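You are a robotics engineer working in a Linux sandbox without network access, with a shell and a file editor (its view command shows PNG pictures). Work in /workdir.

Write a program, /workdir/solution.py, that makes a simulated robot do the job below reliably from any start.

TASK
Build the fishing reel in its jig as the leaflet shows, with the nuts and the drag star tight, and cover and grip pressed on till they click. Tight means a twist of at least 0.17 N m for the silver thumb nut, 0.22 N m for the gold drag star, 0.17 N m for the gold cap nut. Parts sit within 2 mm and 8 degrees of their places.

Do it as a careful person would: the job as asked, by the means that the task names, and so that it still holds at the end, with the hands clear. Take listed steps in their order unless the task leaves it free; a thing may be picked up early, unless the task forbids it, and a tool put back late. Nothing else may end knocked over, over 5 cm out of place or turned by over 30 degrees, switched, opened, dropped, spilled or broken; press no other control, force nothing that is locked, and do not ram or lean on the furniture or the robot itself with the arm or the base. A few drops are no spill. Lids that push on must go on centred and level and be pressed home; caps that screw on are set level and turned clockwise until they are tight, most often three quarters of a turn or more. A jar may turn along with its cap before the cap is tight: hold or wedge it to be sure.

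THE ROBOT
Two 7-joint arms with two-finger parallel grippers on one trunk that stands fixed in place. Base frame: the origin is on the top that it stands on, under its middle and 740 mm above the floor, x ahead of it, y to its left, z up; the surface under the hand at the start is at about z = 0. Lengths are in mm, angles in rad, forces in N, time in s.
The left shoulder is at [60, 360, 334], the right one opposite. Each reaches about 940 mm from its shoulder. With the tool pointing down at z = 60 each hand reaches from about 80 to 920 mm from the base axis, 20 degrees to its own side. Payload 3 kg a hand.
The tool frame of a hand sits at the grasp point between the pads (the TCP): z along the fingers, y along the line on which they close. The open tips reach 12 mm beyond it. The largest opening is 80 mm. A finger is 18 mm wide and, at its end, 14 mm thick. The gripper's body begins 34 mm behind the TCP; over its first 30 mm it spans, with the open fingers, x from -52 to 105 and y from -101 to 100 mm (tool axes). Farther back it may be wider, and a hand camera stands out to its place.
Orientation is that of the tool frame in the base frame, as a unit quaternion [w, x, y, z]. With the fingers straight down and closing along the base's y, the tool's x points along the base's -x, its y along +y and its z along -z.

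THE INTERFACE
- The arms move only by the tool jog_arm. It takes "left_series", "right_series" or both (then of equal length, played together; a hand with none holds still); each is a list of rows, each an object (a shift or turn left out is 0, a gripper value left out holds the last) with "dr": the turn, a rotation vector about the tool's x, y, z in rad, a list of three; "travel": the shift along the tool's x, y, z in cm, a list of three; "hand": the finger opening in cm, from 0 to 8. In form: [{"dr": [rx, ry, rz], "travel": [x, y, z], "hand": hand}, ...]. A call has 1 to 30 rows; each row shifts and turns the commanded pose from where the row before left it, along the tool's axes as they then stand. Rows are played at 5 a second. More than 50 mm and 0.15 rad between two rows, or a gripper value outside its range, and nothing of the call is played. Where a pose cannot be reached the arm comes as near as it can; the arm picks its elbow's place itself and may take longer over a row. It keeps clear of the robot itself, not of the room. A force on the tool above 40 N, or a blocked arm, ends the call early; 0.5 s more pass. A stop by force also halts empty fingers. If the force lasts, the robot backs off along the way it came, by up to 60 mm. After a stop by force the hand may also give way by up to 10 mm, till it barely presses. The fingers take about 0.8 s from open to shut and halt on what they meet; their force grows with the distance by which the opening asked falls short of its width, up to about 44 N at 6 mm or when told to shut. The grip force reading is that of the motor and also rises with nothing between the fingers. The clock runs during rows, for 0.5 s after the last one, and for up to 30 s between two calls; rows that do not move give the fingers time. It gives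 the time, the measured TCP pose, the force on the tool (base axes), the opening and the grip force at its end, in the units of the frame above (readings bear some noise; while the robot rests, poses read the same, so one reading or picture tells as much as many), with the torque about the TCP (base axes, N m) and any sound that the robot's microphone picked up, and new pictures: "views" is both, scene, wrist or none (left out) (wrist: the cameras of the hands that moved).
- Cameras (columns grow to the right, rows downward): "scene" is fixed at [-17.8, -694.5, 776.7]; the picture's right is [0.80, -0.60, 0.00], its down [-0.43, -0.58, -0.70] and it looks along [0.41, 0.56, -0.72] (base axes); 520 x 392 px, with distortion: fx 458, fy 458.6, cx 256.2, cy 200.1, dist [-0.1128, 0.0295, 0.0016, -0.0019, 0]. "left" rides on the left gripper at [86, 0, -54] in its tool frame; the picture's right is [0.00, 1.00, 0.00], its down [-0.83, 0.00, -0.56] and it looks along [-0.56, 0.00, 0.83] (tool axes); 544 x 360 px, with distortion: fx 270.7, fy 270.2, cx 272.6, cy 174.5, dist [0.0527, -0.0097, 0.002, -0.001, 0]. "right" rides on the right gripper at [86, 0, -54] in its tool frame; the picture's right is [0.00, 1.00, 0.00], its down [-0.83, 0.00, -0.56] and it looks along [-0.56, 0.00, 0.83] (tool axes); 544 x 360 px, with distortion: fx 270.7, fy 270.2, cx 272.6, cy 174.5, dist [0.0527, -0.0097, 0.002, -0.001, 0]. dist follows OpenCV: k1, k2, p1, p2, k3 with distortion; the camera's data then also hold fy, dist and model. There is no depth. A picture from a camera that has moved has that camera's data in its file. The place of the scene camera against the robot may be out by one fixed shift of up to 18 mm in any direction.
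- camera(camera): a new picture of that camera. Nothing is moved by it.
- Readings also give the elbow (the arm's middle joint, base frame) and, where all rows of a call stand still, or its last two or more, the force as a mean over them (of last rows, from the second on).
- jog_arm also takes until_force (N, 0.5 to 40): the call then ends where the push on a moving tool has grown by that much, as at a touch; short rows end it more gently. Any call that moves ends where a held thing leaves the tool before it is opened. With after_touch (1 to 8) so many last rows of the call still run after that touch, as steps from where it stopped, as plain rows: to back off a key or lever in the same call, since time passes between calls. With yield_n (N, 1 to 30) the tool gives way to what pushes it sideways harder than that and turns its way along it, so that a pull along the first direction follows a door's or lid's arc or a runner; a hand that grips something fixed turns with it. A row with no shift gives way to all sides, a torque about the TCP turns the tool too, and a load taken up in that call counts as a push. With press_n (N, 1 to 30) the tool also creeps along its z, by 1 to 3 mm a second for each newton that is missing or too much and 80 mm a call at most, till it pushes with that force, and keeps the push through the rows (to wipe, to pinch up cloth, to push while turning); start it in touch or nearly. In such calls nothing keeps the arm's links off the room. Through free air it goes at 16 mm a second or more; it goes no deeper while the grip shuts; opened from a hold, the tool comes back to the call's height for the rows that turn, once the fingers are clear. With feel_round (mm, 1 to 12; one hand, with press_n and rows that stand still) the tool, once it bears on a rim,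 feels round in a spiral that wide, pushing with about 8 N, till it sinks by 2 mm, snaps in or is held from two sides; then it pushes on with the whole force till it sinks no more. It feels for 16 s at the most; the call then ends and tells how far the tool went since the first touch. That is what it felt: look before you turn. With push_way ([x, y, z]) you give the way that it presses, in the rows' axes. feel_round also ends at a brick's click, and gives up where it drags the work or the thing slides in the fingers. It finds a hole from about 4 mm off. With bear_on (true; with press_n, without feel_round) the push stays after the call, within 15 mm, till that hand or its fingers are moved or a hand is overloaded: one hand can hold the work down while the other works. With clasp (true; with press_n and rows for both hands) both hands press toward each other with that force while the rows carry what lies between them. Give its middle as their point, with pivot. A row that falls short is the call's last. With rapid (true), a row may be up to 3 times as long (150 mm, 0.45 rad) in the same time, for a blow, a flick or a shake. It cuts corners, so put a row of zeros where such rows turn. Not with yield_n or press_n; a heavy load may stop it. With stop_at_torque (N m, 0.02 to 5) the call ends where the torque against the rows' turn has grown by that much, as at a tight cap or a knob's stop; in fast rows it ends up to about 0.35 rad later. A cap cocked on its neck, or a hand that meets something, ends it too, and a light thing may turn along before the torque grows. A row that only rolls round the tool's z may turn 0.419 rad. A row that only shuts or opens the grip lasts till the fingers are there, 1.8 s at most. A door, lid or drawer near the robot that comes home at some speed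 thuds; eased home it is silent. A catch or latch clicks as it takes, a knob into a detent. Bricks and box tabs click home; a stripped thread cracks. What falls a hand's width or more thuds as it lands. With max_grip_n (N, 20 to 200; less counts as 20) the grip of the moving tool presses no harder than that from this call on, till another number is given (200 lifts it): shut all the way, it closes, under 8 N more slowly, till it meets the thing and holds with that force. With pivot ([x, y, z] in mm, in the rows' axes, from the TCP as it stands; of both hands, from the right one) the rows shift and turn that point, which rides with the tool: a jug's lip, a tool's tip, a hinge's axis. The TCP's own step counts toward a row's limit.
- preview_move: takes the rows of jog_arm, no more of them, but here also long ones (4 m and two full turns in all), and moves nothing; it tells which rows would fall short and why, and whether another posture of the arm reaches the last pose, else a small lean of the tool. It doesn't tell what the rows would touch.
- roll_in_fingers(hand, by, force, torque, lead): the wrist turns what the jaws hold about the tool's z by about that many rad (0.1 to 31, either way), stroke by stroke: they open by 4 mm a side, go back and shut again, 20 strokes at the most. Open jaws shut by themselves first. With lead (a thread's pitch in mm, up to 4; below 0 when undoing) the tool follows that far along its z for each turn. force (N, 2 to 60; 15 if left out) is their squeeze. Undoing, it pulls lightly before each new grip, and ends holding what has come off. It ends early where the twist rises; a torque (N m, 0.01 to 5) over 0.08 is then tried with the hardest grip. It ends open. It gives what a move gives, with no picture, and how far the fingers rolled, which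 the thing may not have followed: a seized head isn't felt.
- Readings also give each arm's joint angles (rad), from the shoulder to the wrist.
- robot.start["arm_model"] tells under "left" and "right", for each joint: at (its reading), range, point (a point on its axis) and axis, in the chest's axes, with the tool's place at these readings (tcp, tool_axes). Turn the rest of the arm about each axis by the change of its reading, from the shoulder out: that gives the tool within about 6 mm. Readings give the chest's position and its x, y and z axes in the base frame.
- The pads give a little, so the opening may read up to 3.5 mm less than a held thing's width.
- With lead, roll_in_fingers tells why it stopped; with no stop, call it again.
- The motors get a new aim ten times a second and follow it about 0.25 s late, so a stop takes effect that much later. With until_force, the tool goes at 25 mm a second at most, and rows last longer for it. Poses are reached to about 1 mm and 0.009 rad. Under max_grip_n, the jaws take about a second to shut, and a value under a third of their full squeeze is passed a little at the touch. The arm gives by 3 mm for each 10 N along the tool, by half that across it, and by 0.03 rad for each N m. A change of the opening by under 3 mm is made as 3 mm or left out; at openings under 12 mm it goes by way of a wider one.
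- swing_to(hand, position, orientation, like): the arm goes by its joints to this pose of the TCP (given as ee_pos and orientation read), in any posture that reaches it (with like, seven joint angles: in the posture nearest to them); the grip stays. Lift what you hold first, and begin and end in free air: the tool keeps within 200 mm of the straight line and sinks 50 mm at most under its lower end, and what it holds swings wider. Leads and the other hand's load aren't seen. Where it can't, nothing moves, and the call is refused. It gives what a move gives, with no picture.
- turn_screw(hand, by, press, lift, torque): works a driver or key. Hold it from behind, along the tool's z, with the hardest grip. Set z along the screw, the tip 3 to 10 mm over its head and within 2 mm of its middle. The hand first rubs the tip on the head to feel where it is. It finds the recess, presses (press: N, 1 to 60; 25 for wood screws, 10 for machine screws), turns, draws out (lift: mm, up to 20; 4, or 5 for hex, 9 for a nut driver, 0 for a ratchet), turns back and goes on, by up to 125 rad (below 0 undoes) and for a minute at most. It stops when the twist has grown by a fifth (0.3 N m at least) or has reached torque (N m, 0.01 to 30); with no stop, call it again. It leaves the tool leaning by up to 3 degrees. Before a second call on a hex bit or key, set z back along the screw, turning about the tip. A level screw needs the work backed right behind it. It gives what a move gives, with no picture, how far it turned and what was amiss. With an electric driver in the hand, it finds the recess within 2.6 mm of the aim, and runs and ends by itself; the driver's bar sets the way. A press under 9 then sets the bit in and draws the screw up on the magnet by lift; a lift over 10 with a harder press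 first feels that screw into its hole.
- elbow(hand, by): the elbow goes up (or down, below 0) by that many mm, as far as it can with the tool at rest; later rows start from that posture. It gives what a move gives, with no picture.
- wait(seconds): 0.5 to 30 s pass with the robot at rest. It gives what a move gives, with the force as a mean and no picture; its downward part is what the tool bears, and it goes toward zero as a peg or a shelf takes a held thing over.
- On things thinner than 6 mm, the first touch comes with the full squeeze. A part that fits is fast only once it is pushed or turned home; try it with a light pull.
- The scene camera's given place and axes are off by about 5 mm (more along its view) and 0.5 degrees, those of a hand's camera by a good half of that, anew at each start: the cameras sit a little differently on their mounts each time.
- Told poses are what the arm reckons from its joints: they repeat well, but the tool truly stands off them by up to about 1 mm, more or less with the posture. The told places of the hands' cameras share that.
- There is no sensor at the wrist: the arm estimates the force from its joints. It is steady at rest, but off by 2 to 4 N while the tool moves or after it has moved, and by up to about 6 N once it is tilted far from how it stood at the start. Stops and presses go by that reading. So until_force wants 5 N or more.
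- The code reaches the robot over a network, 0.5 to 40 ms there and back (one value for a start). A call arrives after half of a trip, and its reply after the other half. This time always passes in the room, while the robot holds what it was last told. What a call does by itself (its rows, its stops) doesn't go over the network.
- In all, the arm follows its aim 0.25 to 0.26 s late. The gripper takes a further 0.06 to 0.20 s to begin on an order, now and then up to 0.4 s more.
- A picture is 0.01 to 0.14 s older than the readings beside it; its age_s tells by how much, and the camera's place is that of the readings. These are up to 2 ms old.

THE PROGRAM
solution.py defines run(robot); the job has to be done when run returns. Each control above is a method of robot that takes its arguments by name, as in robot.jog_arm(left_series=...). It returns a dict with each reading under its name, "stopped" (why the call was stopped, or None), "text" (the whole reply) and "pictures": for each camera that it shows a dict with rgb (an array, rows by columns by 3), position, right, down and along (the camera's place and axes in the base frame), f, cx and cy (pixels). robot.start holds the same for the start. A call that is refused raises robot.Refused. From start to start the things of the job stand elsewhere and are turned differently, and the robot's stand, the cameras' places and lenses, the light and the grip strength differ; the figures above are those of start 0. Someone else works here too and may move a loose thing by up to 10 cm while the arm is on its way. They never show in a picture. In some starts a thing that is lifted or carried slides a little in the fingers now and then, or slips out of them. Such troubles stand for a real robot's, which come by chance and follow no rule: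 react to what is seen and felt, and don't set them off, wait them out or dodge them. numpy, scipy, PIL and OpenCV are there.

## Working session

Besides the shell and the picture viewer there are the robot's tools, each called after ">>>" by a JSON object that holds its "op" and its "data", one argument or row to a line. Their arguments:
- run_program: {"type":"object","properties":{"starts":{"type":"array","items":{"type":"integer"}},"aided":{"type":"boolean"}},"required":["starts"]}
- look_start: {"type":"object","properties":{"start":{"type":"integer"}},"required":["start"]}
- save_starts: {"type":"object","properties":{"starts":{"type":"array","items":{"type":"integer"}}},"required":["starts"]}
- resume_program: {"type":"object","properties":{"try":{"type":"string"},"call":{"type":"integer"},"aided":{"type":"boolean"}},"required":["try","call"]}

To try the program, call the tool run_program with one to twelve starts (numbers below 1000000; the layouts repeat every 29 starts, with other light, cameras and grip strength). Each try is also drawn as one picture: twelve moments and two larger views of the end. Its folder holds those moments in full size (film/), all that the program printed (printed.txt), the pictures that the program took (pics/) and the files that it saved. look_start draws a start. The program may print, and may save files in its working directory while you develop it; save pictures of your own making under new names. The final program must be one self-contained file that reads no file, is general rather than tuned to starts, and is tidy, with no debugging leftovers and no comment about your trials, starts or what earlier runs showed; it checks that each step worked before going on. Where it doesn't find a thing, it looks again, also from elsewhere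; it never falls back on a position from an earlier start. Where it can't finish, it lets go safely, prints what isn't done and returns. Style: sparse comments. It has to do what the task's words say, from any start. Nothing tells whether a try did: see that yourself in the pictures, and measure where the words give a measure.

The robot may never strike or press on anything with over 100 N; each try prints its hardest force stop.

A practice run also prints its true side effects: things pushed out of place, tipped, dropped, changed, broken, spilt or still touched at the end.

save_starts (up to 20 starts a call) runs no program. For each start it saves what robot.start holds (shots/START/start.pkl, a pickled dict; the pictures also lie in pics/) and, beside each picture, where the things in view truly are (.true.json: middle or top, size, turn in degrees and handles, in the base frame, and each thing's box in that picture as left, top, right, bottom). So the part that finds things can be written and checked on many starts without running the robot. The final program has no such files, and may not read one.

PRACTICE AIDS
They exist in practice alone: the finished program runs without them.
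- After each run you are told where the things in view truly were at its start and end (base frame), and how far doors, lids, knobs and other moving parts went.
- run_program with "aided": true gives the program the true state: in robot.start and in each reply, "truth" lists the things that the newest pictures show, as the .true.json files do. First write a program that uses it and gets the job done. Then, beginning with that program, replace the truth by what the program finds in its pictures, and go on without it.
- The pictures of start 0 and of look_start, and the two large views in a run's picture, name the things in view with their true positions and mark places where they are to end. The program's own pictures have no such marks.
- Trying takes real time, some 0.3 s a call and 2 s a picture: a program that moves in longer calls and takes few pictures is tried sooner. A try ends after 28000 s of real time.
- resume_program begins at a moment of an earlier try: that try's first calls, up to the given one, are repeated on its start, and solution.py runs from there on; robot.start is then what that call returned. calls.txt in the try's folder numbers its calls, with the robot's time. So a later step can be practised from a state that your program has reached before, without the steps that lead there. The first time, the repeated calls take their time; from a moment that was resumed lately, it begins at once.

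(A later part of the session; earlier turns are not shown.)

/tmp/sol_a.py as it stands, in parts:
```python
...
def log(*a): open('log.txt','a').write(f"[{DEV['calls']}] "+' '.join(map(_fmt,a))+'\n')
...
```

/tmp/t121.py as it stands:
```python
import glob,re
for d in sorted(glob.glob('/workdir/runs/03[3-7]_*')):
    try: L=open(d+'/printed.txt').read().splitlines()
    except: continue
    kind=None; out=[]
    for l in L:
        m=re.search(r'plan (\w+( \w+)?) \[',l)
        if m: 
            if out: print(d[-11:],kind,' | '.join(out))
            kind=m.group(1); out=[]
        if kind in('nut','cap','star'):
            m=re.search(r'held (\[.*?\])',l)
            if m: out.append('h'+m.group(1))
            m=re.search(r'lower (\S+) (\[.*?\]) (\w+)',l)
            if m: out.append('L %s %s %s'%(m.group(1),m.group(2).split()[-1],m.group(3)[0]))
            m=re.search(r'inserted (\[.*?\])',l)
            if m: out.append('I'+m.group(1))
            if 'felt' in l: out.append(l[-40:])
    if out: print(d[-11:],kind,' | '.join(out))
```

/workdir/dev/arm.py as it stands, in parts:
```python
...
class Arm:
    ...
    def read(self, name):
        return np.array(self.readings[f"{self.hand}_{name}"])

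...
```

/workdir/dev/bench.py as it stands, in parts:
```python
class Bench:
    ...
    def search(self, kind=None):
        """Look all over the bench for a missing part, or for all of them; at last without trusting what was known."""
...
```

```bash
cd /workdir/dev; cat match.py; sed -n 1,28p parts.py; grep -n "class Shape" -A45 shape.py | head -70; cat load.py
```

```text
RANDOM = np.random.default_rng(1)


def match(shape, places, view):
    """For each place: the evidence that the picture gives, the most it could give, and how much is in free view."""
    local, n = (inv(view.frame) @ places).astype(np.float32), shape.detail
    rot, shift = local[:, :3, :3], local[:, None, :3, 3]
    eyes = -(shift @ rot)[:, 0] - shape.middle
    outlooks, which = np.unique((eyes @ OUTLOOKS.T).argmax(1), return_inverse=True)
    rows = np.array([shape.sketch(o) for o in outlooks])[which]
    points = rows[..., :3] @ rot.mT + shift
    tip, way = points[:, n:], rows[:, n:, 3:6] @ rot.mT
    way = way[..., :2] * tip[..., 2:] - tip[..., :2] * way[..., 2:]
    slant = np.round(np.arctan2(way[..., 0], -way[..., 1]) * (8 / np.pi)).astype(int) % 8
    aside = (rows[:, :n, 3:6] @ places[:, 2, :3, None].astype(np.float32))[..., 0] < 0.55
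    layer = np.hstack([2 * rows[:, :n, 6].astype(int) + aside, 12 + slant])
    row, column = view.cells(view.pixels(points))
    weight = rows[..., 7] * view.free[row, column]
    best = np.where(layer == 2 * SILVER + 1, 0.3, 1)
    return (weight * view.evidence[row, column, layer]).sum(1) / 100, (weight * best).sum(1), weight.sum(1) / rows[..., 7].sum(1)


def tally(shape, places, views):
    total, middles = np.zeros((3, len(places))), from_tools(places, shape.middle[None])[:, 0]
    for view in views:
        near, batch = np.flatnonzero(view.frames(middles, shape.radius)), 50000 // shape.detail
        for i in range(0, len(near), batch):
            total[:, near[i:i + batch]] += match(shape, places[near[i:i + batch]], view)
    return total


def gain(shape, places, views):
    evidence, _, shown = tally(shape, places, views)
    return evidence / (shown + 0.7)


def jolted(places, centre, spread, count):
    """Random neighbours of each place, turned about its own centre."""
    places = np.repeat(places, count, 0)
    noise = RANDOM.normal(size=(len(places), 6)) * spread * RANDOM.uniform(0.2, 1.3, (len(places), 1))
    centres = places[:, :3, :3] @ centre + places[:, :3, 3]
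    places[:, :3, :3] = turn(noise[:, 3:]) @ places[:, :3, :3]
    places[:, :3, 3] = centres + noise[:, :3] - places[:, :3, :3] @ centre
    return places


def climb(score, places, centre, spread, rounds=9, keep=8):
    """The best place that a narrowing random search finds near the given ones, and its score."""
    scores = score(places)
    for scale in np.geomspace(1, 0.12, rounds):
        best = np.argsort(-scores)[:keep]
        fresh = jolted(places[best], centre, scale * np.array(spread), 100 // len(best))
        places, scores = np.vstack([places[best], fresh]), np.r_[scores[best], score(fresh)]
    return places[scores.argmax()], scores.max()


def edge_terms(shape, place, view, reach):
    """The model's edge points in view, their offsets to the picture's edges, weights, and pixels per mm of shift."""
    index = shape.seen_edges(apply(inv(place), view.eye))[0]
    index = index[view.shows(apply(place, shape.point[index]))]
    points = apply(place, shape.point[index])
    if not len(index):
        return points, np.zeros(0), np.zeros(0), points, np.zeros(0)
    pixels = view.project(points)
    slopes = np.stack([view.project(points + 0.01 * axis) - pixels for axis in (X, Y, Z)], 1) / 0.01
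    along = (shape.tangent[index] @ place[:3, :3].T)[:, None] @ slopes
    normals = unit(along[:, 0])[:, ::-1] * [1, -1]
    offsets, strength = view.edge_offsets(pixels, normals, reach)
    span = np.minimum(shape.length[index] * np.linalg.norm(along[:, 0], axis=1) / 2, 1)
    weights = span * strength / (strength + 0.12) / (1 + (offsets / (0.25 * reach + 0.1)) ** 2)
    return points, offsets, weights, (slopes @ normals[..., None])[..., 0], span


def refine(shape, place, views, spread, reaches=(4, 3, 2, 1.5, 1.5), slack=0.3, mount_spread=None, axes=None):
    """Fit the model's edges to the pictures; each picture may be off by the slack, and the camera's mount may move."""
    slack, spread = np.broadcast_to(slack, len(views)), np.array(spread, float)
    free = np.r_[spread, np.zeros(6) if mount_spread is None else mount_spread, np.repeat(slack, 3)]
    stiffness, moved = 1 / np.maximum(free, 1e-6) ** 2, np.zeros(len(free))
    for reach in reaches:
        normal, pull = np.diag(stiffness), -stiffness * moved
        frame = pose(apply(place, shape.middle)) if axes is None else axes
        for k, view in enumerate(views):
            own = slice(12 + 3 * k, 15 + 3 * k)
            points, offsets, weights, slope, _ = edge_terms(shape, shifted(place, moved[own]), view, reach)
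            jac = np.zeros((len(points), len(free)))
            jac[:, own] = slope
            jac[:, :3], jac[:, 3:6] = (v @ frame[:3, :3] for v in (slope, np.cross(points - frame[:3, 3], slope)))
            jac[:, 6:9], jac[:, 9:12] = (-v @ view.frame[:3, :3] for v in (slope, np.cross(points - view.eye, slope)))
            normal += jac.T @ (jac * weights[:, None])
            pull += jac.T @ (weights * offsets)
        step = np.linalg.solve(normal, pull)
        moved += step
        place = frame @ pose(step[:3], turn(step[3:6])) @ inv(frame) @ place
        if mount_spread is not None:
            views[0].mount[:] = views[0].mount @ pose(step[6:9], turn(step[9:12]))
    return place
def polar(r, angle):
    return r * np.cos(deg(angle)), r * np.sin(deg(angle))


LONG_RODS, SHORT_RODS = [polar(44, 110), polar(44, -110)], [polar(44, 30), polar(44, -30)]
SHAFT, PIN, TUBES = (-25.0, 0.0), (62.0, 0.0), [(0.0, 22.0), (0.0, -22.0)]
JIG_PLAY = deg(3.3)
STAR_ARMS = [hull(circle(3.6, 9, 0), circle(4.3, 22.7, 0)) @ turn(Z * a)[:2, :2].T for a in deg(np.arange(0, 360, 72))]


def bore(top, at=(0.0, 0.0), radius=3.1, chamfer=1.5):
    return lathe(None, (radius + chamfer, 0), (radius, chamfer), (radius, top - chamfer), (radius + chamfer, top), at=at)


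HEAD_PLATE = [rod(BLACK, 52, 0, 10), rod(GOLD, 52, 4, 6), rod(SILVER, 6, 10, 59, SHAFT),
              prism(SILVER, oblong(7.8, 5.8, *SHAFT), 59, 66), rod(SILVER, 2.8, 66, 75, SHAFT)]
TAIL_PLATE = [rod(BLACK, 51.8, 18, 27), rod(None, 7.8, 20, 27), *(rod(SILVER, 2.7, 27, 110, at) for at in LONG_RODS),
              *(rod(SILVER, 2.7, 27, 97.5, at) for at in SHORT_RODS)]
SOLIDS = {
    "bush": [lathe(GOLD, (7.3, 0), (7.3, 6.7), (11, 6.7), (11, 16)), lathe(None, (3.3, 0), (3.3, 14.3), (5, 16))],
    "spool": [lathe(SILVER, (3, 0), (3, 5.2), (35.5, 5.2), (35.5, 7.2), (28.7, 10.2), (28.7, 61.5), (35.5, 65), (35.5, 67)),
              rod(BRAID, 28.7, 10.2, 61.5), lathe(None, (28.3, 62.7), (34, 67)),
              lathe(SILVER, (7.2, 62.7), (7.2, 71.8), (3.1, 71.8), (3.1, 91.5))],
    "pillar": [rod(SILVER, 6.5, 0, 64), bore(64)],
    "foot": [*(rod(SILVER, 6.5, 0, 64, at) for at in TUBES), prism(SILVER, oblong(5, 44, 3), 20, 44),
             prism(SILVER, oblong(12, 20, 11), 24, 40), prism(SILVER, oblong(3.5, 91.5, 17.7), 23, 41),
             *(bore(64, at) for at in TUBES)],
    "head plate": [*HEAD_PLATE, *(rod(None, 2.9, 0, 10, at) for at in LONG_RODS + SHORT_RODS + [(0, 0)])],
33:class Shape:
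34-    """A body made of upright convex solids; one without a material cuts a hole."""
35-
36-    def __init__(self, *solids, cell=0.5, detail=90):
37-        self.cell, self.detail, self.slab = cell, detail, int(solids[0][0] == WOOD)
38-        self.clouds = [np.vstack([np.c_[o + grow * unit(o - o.mean(0)), np.full(len(o), z)] for grow, z in profile[k:k + 2]])
39-                       for material, o, profile in solids if material is not None for k in range(len(profile) - 1)]
40-        corners = np.vstack(self.clouds)
41-        wrapping = ConvexHull(corners)
42-        self.corners, self.facets = corners[wrapping.vertices], np.unique(wrapping.equations.round(3), axis=0)
43-        self.low, self.high = corners.min(0), corners.max(0)
44-        self.middle, self.radius = (self.low + self.high) / 2, np.linalg.norm(self.high - self.low) / 2
45-        self.origin = self.low - 2 * cell
46-        self.grid = np.full(np.ceil((self.high - self.low) / cell).astype(int) + 4, -1, np.int8)
47-        x, y, z = (self.origin[i] + (np.arange(n) + 0.5) * cell for i, n in enumerate(self.grid.shape))
48-        rows = []
49-        for material, outline, profile in solids:
50-            sides = np.c_[np.roll(outline, -1, 0) - outline, np.zeros(len(outline))]
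51-            normals = unit(np.cross(sides, Z))
52-            outside = reduce(np.maximum, ((x[:, None] - p[0]) * n[0] + (y - p[1]) * n[1] for p, n in zip(outline, normals)))
53-            grown = np.interp(z, profile[:, 1], profile[:, 0], -np.inf, -np.inf)
54-            self.grid[outside[..., None] < grown] = -1 if material is None else material
55-            rows += self.edges_of(outline, sides, normals, profile, -1 if material is None else 1)
56-        self.keep_open_edges(np.array(rows))
57-        self.sample_skin()
58-        self.sketches = {}
59-
60-    @cached_property
61-    def centroid(self):
62-        return self.origin + (np.argwhere(self.grid >= 0).mean(0) + 0.5) * self.cell
63-
64-    @cached_property
65-    def rests(self):
66-        """The directions that point down when the body lies still on a flat top."""
67-        normals, levels = self.facets[:, :3], self.facets[:, 3]
68-        feet = self.centroid - (normals @ self.centroid + levels)[:, None] * normals
69-        return unit(normals[(feet @ normals.T + levels).max(1) < 0.05])
70-
71-    def material(self, points):
72-        index = np.clip(((points - self.origin) / self.cell).astype(int), 0, np.array(self.grid.shape) - 1)
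73-        return self.grid[index[..., 0], index[..., 1], index[..., 2]]
74-
75-    def edges_of(self, outline, sides, normals, profile, sign):
76-        """Rows of point, tangent, the two faces' normals, sharpness and length."""
77-        def spread(length):
78-            n = max(1, round(length / (3 * self.cell)))
# dev: build Views from recorded shots
import pickle,sys,time,glob,os,json
for f in 'geo shape parts steps view hand kin room arm match find scout plan'.split(): exec(open(f'/workdir/dev/{f}.py').read())
sys.path.insert(0,'/workdir/dev'); from mos import mosaic
NAMES={'brass spool bush':'bush','green braid spool':'spool','reel foot':'foot','frame pillar':'pillar','reel head plate':'head plate','steel pinion':'pinion','brass main gear':'gear','black drag washer':'black washer','steel drag washer':'steel washer','flanged drag sleeve':'sleeve','crank arm':'crank','silver thumb nut':'nut','black gear cover':'cover','gold drag star':'star','gold cap nut':'cap','black crank grip':'grip'}
RUNS=['010_start8','010_start14']+[f'011_start{k}' for k in (0,4,5,8,9,11,12,16,17,18)]
def load(run,tags=None):
    k=int(run.split('start')[1]); S=pickle.load(open(f'/workdir/runs/{run}/shots.pkl','rb')); st=pickle.load(open(f'/workdir/shots/{k}/start.pkl','rb'))
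    ch={h:Chain(st['arm_model'][h],np.array(st['chest position']),st['chest axes']) for h in('left','right')}
    M={h:np.eye(4) for h in ch}; V=[]
    for n,s in enumerate(S):
        if tags and s['tag'] not in tags: continue
        h=s['cam']; v=View(s,h,s['tools'][h],s['gaps'][h],M[h],white_of(st['pictures'][h])); v.s=s; v.tag=s['tag']; v.n=n
        for c in finger_clouds(v.gap): v.cover(v.bare,apply(v.tool,c),4)
        for g in ch:
            _,b,r=link_balls(ch[g],ch[g].solve(s['tools'][g],swivel=0.)[0])
            for p,q in list(zip(b[0],r))[:15]: v.cover(v.bare,p+q*OUTLOOKS[::5],4)
        V.append(v)
    return V,M
def draw(v,things,im=None,sc=1,col=(255,0,255)):
    if im is None: im=cv2.resize(v.s['rgb'],None,fx=sc,fy=sc,interpolation=cv2.INTER_CUBIC)
    for t in things:
        i=t.shape.seen_edges(apply(inv(t.pose),v.eye))[0]; P=apply(t.pose,t.shape.point[i]); P=P[apply(inv(v.frame),P)[:,2]>5]
        for x,y in np.round((v.project(P)+.5)*sc-.5).astype(int):
            if 0<=x<im.shape[1] and 0<=y<im.shape[0]: im[y,x]=col
    return im
def scene(run,tags):
    V,M=load(run,tags); c=pickle.load(open(f'/workdir/runs/{run}/cal.pkl','rb'))
    for h in M: M[h][:]=c['M'][h]
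    room=Room(); st=pickle.load(open(f'/workdir/shots/{run.split("start")[1]}/start.pkl','rb')); room.arms=[Arm(None,st,h,room) for h in('left','right')]; room.arms[0].other,room.arms[1].other=room.arms[::-1]; room.jig=Thing('jig',c['jig']); room.leaflet=Thing('leaflet',c['lf']); room.boards=[Thing(k,p) for k,p in zip(('left board','right board'),c['B'])]
    y=c['jig'][1,3]; room.mat=np.array([[0,y-600],[700,y+600]])
    for v in V:
        for a,b in (((700,-900),(700,y+600)),((-200,y+600),(700,y+600)),((-200,y-600),(700,y-600))):
            for p,q in zip(np.linspace(a,b,12)[:-1],np.linspace(a,b,12)[1:]):
                o=np.array([0,-400,0.]) if a[1]==y-600 and b[1]==a[1] else Z*280
                v.cover(v.bare,np.array([[*p,0],[*q,0],[*p,0]+o,[*q,0]+o]),1)
    return V,room
def truth_of(V): return list({(t['name'],tuple(t['centre'])):t for v in V for t in v.s['truth'] or [] if t['name'] in NAMES}.values())
```

```bash
cd /workdir/runs; ls 037_start58; sed -i 's#/printed.txt#/log.txt#' /tmp/t121.py; python3 /tmp/t121.py | cut -c1-170 | tail -75; grep -c "felt" 0[23]*/log.txt | grep -v ":0"; grep -m5 -A12 "plan nut" 037_start58/log.txt | head -16 | cut -c1-250
```

```text
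calls.txt
film
film.png
log.txt
pics
printed.txt
shots_00_000.pkl
shots_00_059.pkl
shots_01_078.pkl
shots_02_088.pkl
shots_03_106.pkl
shots_04_116.pkl
shots_05_126.pkl
shots_06_136.pkl
shots_07_153.pkl
shots_08_170.pkl
shots_09_180.pkl
shots_10_190.pkl
shots_11_200.pkl
shots_12_210.pkl
shots_13_220.pkl
shots_14_230.pkl
shots_15_241.pkl
shots_16_258.pkl
shots_17_278.pkl
shots_18_303.pkl
shots_19_314.pkl
solution.py
state_0146.pkl
state_0208.pkl
state_0242.pkl
state_0318.pkl
state_0353.pkl
state_0385.pkl
state_0421.pkl
state_0626.pkl
state_0823.pkl
state_0862.pkl
state_0899.pkl
state_0937.pkl
state_0971.pkl
state_1006.pkl
state_1044.pkl
state_1097.pkl
state_1242.pkl
state_1305.pkl
state_1477.pkl
state_1533.pkl
trace.txt
027_start5/log.txt:1
028_start34/log.txt:1
028_start37/log.txt:3
028_start38/log.txt:2
032_start33/log.txt:1
032_start36/log.txt:1
034_start42/log.txt:4
034_start46/log.txt:3
034_start47/log.txt:1
034_start72/log.txt:2
035_start32/log.txt:1
035_start66/log.txt:1
037_start59/log.txt:2
037_start67/log.txt:1
037_start69/log.txt:1
037_start71/log.txt:1
[429] plan nut (456.60 398.61 17.56) 0.00 <-0.6 -0.6 -0.6 y108.0 t0> False 0.61 left drop 0.00 hold (0.00 0.00 15.00) lean 0.00 cpu 2.58
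[436]   there? 0.80 0.65 1.00 False 0
[436]   pick shift (-0.26 -0.12 0.56) tilt 0.00 <-0.3 -0.5 -1.1 y108.0 t0> q (0.65 2.00) (0.39 0.40 0.25 0.31 0.48)
[439]   gap 24.10 25 19.20 (0.12 0.02 -0.07) (-0.90 -0.10 1.10)
[445]    held (-0.21 -0.35 -0.20) px 1.37 (0.62 0.07 0.07 0.05) true <-0.2 -0.7 0.6 y37.0 t0>
[447]   set down (375.00 120.22 10.00) 1.13
[453] plan nut (374.31 120.02 17.04) 0.00 <-0.3 -0.0 -0.0 y37.0 t0> True 0.76 right drop 0.00 hold (0.00 0.00 16.50) lean 0.00 cpu 0.99
[465]   there? 0.81 0.43 1.00 False 0
[465]   pick shift (-0.70 0.98 0.28) tilt 0.00 <0.4 -1.0 -0.3 y37.0 t0> q (0.60 2.00) (0.18 0.20 0.35 0.34)
[468]   gap 24.40 25 19.40 (-0.06 -0.28 -0.18) (-3.20 -1.00 2.40)
[475]    held (-0.25 -0.03 0.12) px 0.40 (0.44 0.01 0.01 -0.06) true <0.7 -0.1 0.1 y-60.0 t0>
[475]   host frame (0.09 0.54 0.28) (0.04 0.07 -0.06) (0.27 0.19 0.17 0.14 0.12) yaw -1.01 <0.1 -0.6 -0.5 y-91.0 t0>
[477]    held (-0.06 -0.01 -0.04) px 0.19 (0.46 0.02 0.02 -0.02) true <0.3 -0.4 -0.1 y-60.0 t0>
[478]    lower 6.32 (-2.60 -0.40 4.10) True 
[479]   inserted (-0.26 -0.11 6.32) drop 0.00 inside 7.80
[479]   screw (0.00 88.00) 6.50 (1.12 0.12 -0.03 2.55 0.01 0.47 -0.99)
```

```bash
cd /workdir/runs; cat > /tmp/t121.py <<'E'
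import glob,re
for d in sorted(glob.glob('/workdir/runs/03[2-7]_*')):
    try: L=open(d+'/log.txt').read().splitlines()
    except: continue
    kind=None; out=[]
    for l in L+['plan x (']:
        m=re.search(r'plan (\w+( \w+)?) \(',l)
        if m: 
            if any(o[0]=='I' for o in out): print(d[-11:].replace('start',''),kind,' | '.join(out))
            kind=m.group(1); out=[]
        if kind in('nut','cap','star'):
            m=re.search(r'held \((.*?)\)',l)
            if m: out.append('h '+m.group(1).split()[-1])
            m=re.search(r'lower (\S+) \((.*?)\) (\w+)',l)
            if m: out.append('L %s %s %s'%(m.group(1),m.group(2).split()[-1],m.group(3)[0]))
            m=re.search(r'inserted (\(.*?\))',l)
            if m: out.append('I'+m.group(1))
            if 'felt' in l: out.append(l[-40:])
E
python3 /tmp/t121.py | sort -k2,2 -s | cut -c1-170
```

```text
032_30 cap h -0.88 | h 0.50 | h 0.22 | L 6.58 1.90 T | I(0.28 -0.38 6.58)
032_32 cap h 0.30 | h 0.06 | h 0.00 | L 6.73 0.20 T | I(-0.16 0.25 6.73)
032_33 cap h -0.31 | h 0.17 | h 0.36 | L 6.06 0.60 T | I(-0.22 0.31 6.06) | h 0.18 | L 0.10 0.10 F | I(-0.24 -0.46 0.10)
032_35 cap h -0.34 | h -0.04 | h 0.07 | L 6.52 0.40 T | I(0.06 0.36 6.52)
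032_36 cap h -0.18 | h -0.15 | h -0.32 | L 6.33 1.10 T | I(-0.63 -0.03 6.33)
032_39 cap h 0.02 | h 0.17 | h 0.37 | L 6.80 -1.30 T | I(-0.11 0.25 6.90)
034_41 cap h -0.73 | h -0.09 | h 0.24 | L 6.45 0.30 T | I(-0.42 -0.15 6.45)
034_42 cap h -0.96 | h 0.61 | h 0.56 | L 5.96 0.80 T | I(-0.41 0.23 5.96)
034_46 cap h -0.46 | h 0.10 | h 0.14 | L 6.36 1.60 T | I(-0.06 0.15 6.36)
034_47 cap h -0.67 | h 0.48 | h 0.03 | L 6.31 1.20 T | I(-0.74 -0.44 6.31)
034_72 cap h -0.12 | h -0.29 | h -0.30 | L 6.23 2.30 T | I(-0.26 -0.05 6.23)
035_32 cap h 0.67 | h 0.74 | L 7.32 -0.40 T | [1195]    felt nothing | I(0.11 0.44 7.02)
035_36 cap h 0.45 | h 0.22 | L 6.52 0.80 T | I(0.09 0.06 6.42)
035_44 cap h -0.30 | h -0.05 | L 6.30 1.50 T | I(-0.25 -0.61 6.30)
035_58 cap h -0.06 | h 0.01 | L 6.54 -0.30 T | I(-0.04 -0.27 6.54)
035_63 cap h -0.15 | h 0.03 | L 6.34 1.60 T | I(0.06 0.07 6.24)
035_66 cap h -0.00 | h 0.31 | L 6.65 0.80 T | I(-0.70 -0.60 6.55)
035_74 cap h 0.38 | h 0.45 | L 7.11 -1.00 T | I(-0.54 0.04 7.11)
037_58 cap h 0.31 | h 0.21 | L 6.47 1.10 T | I(-0.32 -0.62 6.47)
037_59 cap h 0.89 | h 0.28 | L 6.46 1.00 T | I(0.06 -0.38 6.46)
037_60 cap h 0.21 | h 0.43 | L 6.41 1.30 T | I(0.22 -0.21 6.31)
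037_67 cap h -0.42 | h -0.53 | L 6.38 0.30 T | I(-0.14 -0.13 6.38)
037_69 cap h 0.77 | h 0.72 | L 6.48 0.00 T | I(-0.32 -0.23 6.38)
037_71 cap h -0.08 | h -0.28 | L 6.42 2.10 T | I(-0.12 0.37 6.42)
037_75 cap h 0.81 | h 0.69 | L 6.93 -1.70 T | I(-0.22 0.05 6.93)
032_30 nut h 0.12 | h -0.12 | h -0.07 | L 6.10 1.60 T | I(-0.20 0.44 6.10)
032_30 nut h -0.37 | h 0.15 | h 0.21 | L 6.08 2.20 T | I(-0.14 -0.03 5.98)
032_32 nut h -0.02 | h 0.06 | h 0.02 | L 6.38 0.80 T | I(-0.16 0.66 6.38)
032_32 nut h -0.19 | h 0.04 | h -0.26 | L 6.53 -0.30 T | I(-0.23 -0.05 6.53)
032_33 nut h -0.07 | h -0.03 | h 0.07 | L 6.07 1.70 T | I(0.15 0.11 5.97)
032_33 nut h 0.10 | h -0.04 | h -0.00 | L 7.06 1.40 T | I(0.60 0.16 7.06)
032_35 nut h 0.11 | h 0.09 | h -0.01 | L 6.00 -0.10 T | I(-0.47 0.48 6.00)
032_35 nut h -0.41 | h -0.06 | h 0.19 | L 6.75 0.70 T | I(0.35 0.40 6.65)
032_36 nut h -0.26 | h 0.16 | h 0.39 | L 6.54 2.60 T | I(0.35 0.50 6.54)
032_36 nut h -0.08 | h -0.15 | h -0.31 | L 6.40 3.50 T | I(0.67 -0.09 6.40)
032_39 nut h -0.20 | h 0.21 | h 0.29 | L 6.57 0.40 T | I(0.17 0.46 6.57)
032_39 nut h -0.28 | h -0.03 | h -0.13 | L 5.77 -0.70 T | I(0.24 0.04 5.77)
034_41 nut h -0.51 | h 0.13 | h 0.23 | L 6.46 1.90 T | I(-0.45 0.40 6.46)
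034_41 nut h -0.40 | h 0.05 | h 0.05 | L 6.55 0.10 T | I(0.01 -0.07 6.55)
034_42 nut h -0.47 | h 0.01 | h 0.13 | L 5.93 1.10 T | I(0.24 0.11 5.83)
034_42 nut h -0.37 | h -0.06 | h 0.04 | L 6.43 2.10 T | I(0.19 0.05 6.33)
034_46 nut h 0.01 | h -0.29 | h -0.16 | L 5.06 0.70 T | I(-0.17 0.47 4.96)
034_46 nut h -0.56 | h 2.45 | h 0.18 | L 6.76 -0.20 T | I(0.02 0.47 6.66)
034_47 nut h -0.28 | h 0.03 | h -0.11 | L 6.01 2.30 T | I(-0.48 0.01 6.01)
034_47 nut h -0.34 | h -0.01 | h 0.04 | L 6.85 0.90 T | I(0.20 0.44 6.85)
034_72 nut h -0.21 | h -0.13 | h -0.21 | L 6.17 2.90 T | I(-0.47 0.81 6.07)
034_72 nut h -0.57 | h 0.07 | h -0.44 | L 7.74 -0.10 T | L 5.74 0.40 T | I(1.01 -0.13 5.74)
035_32 nut h 0.05 | h 0.11 | L 6.30 0.50 T | I(0.30 0.03 6.20)
035_32 nut h 0.18 | h 0.10 | L 6.26 0.10 T | I(0.29 0.19 6.26)
035_36 nut h 0.35 | h 0.35 | L 6.64 2.50 T | I(-0.21 0.34 6.64)
035_36 nut h 0.12 | h 0.04 | L 6.45 2.90 T | I(0.17 0.43 6.45)
035_44 nut h 0.24 | h 0.01 | L 5.96 2.30 T | I(0.12 -0.23 5.96)
035_44 nut h -0.12 | h -0.01 | L 6.65 1.60 T | I(0.13 -0.19 6.65)
035_58 nut h -0.01 | h 0.09 | L 6.23 2.20 T | I(-0.02 0.09 6.23)
035_58 nut h 0.31 | h 0.10 | L 6.31 0.60 T | I(0.15 -0.05 6.31)
035_63 nut h 4.50 | h -0.11 | L 6.71 1.70 T | I(-0.14 0.33 6.71)
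035_63 nut h 0.15 | h 0.04 | L 6.69 1.10 T | I(0.08 0.03 6.59)
035_66 nut h 0.01 | h 0.01 | L 6.20 1.70 T | I(0.09 0.46 6.20)
035_66 nut h -0.12 | h -0.06 | L 6.31 -0.50 T | I(0.24 -0.48 6.31)
035_74 nut h 0.23 | h 0.07 | L 6.24 1.30 T | I(0.21 0.04 6.24)
035_74 nut h 0.07 | h 0.05 | L 6.52 1.70 T | I(0.92 0.40 6.42)
037_58 nut h 0.12 | h -0.04 | L 6.32 4.10 T | I(-0.26 -0.11 6.32)
037_58 nut h 0.21 | h 0.22 | L 6.13 1.20 T | I(-0.30 -0.10 6.13)
037_59 nut h 0.50 | h 0.66 | L 7.29 1.30 T | I(-0.18 0.17 7.29)
037_59 nut h 2.35 | h 0.29 | L 6.41 0.60 T | I(-0.30 0.03 6.41)
037_60 nut h -0.18 | h -0.11 | L 5.91 0.00 T | I(-0.01 0.51 5.91)
037_60 nut h 0.08 | h 0.39 | L 6.82 1.20 T | I(0.63 0.06 6.72)
037_67 nut h 0.05 | h 0.09 | L 6.16 2.10 T | I(0.64 -0.13 6.16)
037_67 nut h 0.15 | h 0.13 | L 6.68 2.20 T | I(0.41 -0.01 6.68)
037_69 nut h -0.05 | h 0.09 | L 6.20 1.10 T | I(-0.11 0.64 6.20)
037_69 nut h 0.13 | h 0.12 | L 6.44 0.60 T | I(0.15 0.46 6.44)
037_71 nut h 0.18 | h 0.24 | L 6.02 3.60 T | I(0.04 0.53 6.02)
037_71 nut h 0.02 | h -0.12 | L 6.55 1.50 T | I(0.50 0.03 6.45)
037_75 nut h 0.18 | h 0.13 | L 6.26 1.80 T | I(-0.13 0.75 6.26)
037_75 nut h 0.19 | h -0.03 | L 6.01 -0.90 T | I(0.15 0.06 5.91)
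032_30 star h -0.90 | h -0.35 | h 0.10 | L 7.98 1.90 T | I(0.07 -0.09 7.98)
032_32 star h -0.03 | h 0.23 | h 0.16 | L 9.03 0.70 T | I(0.01 0.09 9.03)
032_33 star h -0.07 | h -0.24 | h -0.27 | L 8.52 2.80 T | I(1.11 -0.19 8.52)
032_35 star h -0.40 | h -0.18 | h 0.04 | L 7.83 0.50 T | I(0.04 0.01 7.83)
032_36 star h -0.64 | h -0.14 | h -0.02 | L 8.00 0.20 T | I(-0.58 0.36 8.00)
032_39 star h -0.77 | h -0.19 | h -0.05 | L 7.92 0.10 T | I(-0.01 0.42 7.82)
034_41 star h -0.52 | h -0.24 | h -0.13 | L 7.95 2.40 T | I(-0.15 0.01 7.95)
034_42 star h -0.81 | h -0.04 | h -0.08 | L 7.24 -0.10 T | I(-0.52 0.63 7.24)
034_46 star h -0.30 | h -0.29 | h -0.24 | L 12.81 2.10 T | ]    felt (1.13 -0.62) (0.00 -0.50 0.90) | L 8.31 0.90 T | I(1.73 -0.42 8.31)
034_47 star h -0.50 | h -0.21 | h -0.40 | L 8.10 2.40 T | I(-0.33 0.04 8.10)
034_72 star h -0.88 | h -0.03 | h -0.11 | L 7.98 1.80 T | I(-0.19 -0.06 7.88)
035_32 star h -0.05 | h 0.29 | L 8.26 0.20 T | I(-0.12 -0.11 8.26)
035_36 star h 0.03 | h -0.02 | L 8.33 0.90 T | I(-0.34 0.38 8.33)
035_44 star h -0.12 | h -0.47 | L 7.92 3.00 T | I(0.16 -0.12 7.92)
035_58 star h 0.33 | h 0.41 | L 8.97 2.60 T | I(-0.89 -0.37 8.87)
035_63 star h -0.12 | h -0.25 | L 8.24 2.10 T | I(0.30 0.04 8.24)
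035_66 star h 0.11 | h -0.13 | L 8.16 -0.80 T | I(-0.28 -0.64 8.16)
035_74 star h 0.00 | h -0.01 | L 8.23 2.00 T | I(-0.17 0.23 8.23)
037_58 star h -0.02 | h 0.01 | L 8.41 2.00 T | I(-0.82 0.12 8.41)
037_59 star h 0.68 | h 0.32 | L 7.65 -0.20 T | I(-0.54 0.01 7.65)
037_60 star h 0.06 | h -0.19 | L 9.17 0.50 T | I(-0.25 -0.11 9.07)
037_67 star h -0.26 | h -0.46 | L 7.81 0.90 T | I(-0.10 0.19 7.81)
037_69 star h -0.04 | h -0.12 | L 6.91 0.40 T | I(-0.48 0.33 6.91)
037_71 star h -0.29 | h -0.11 | L 7.93 2.40 T | I(-0.22 0.55 7.83)
037_75 star h 0.37 | h 0.21 | L 8.67 2.00 T | I(-0.63 0.50 8.67)
```

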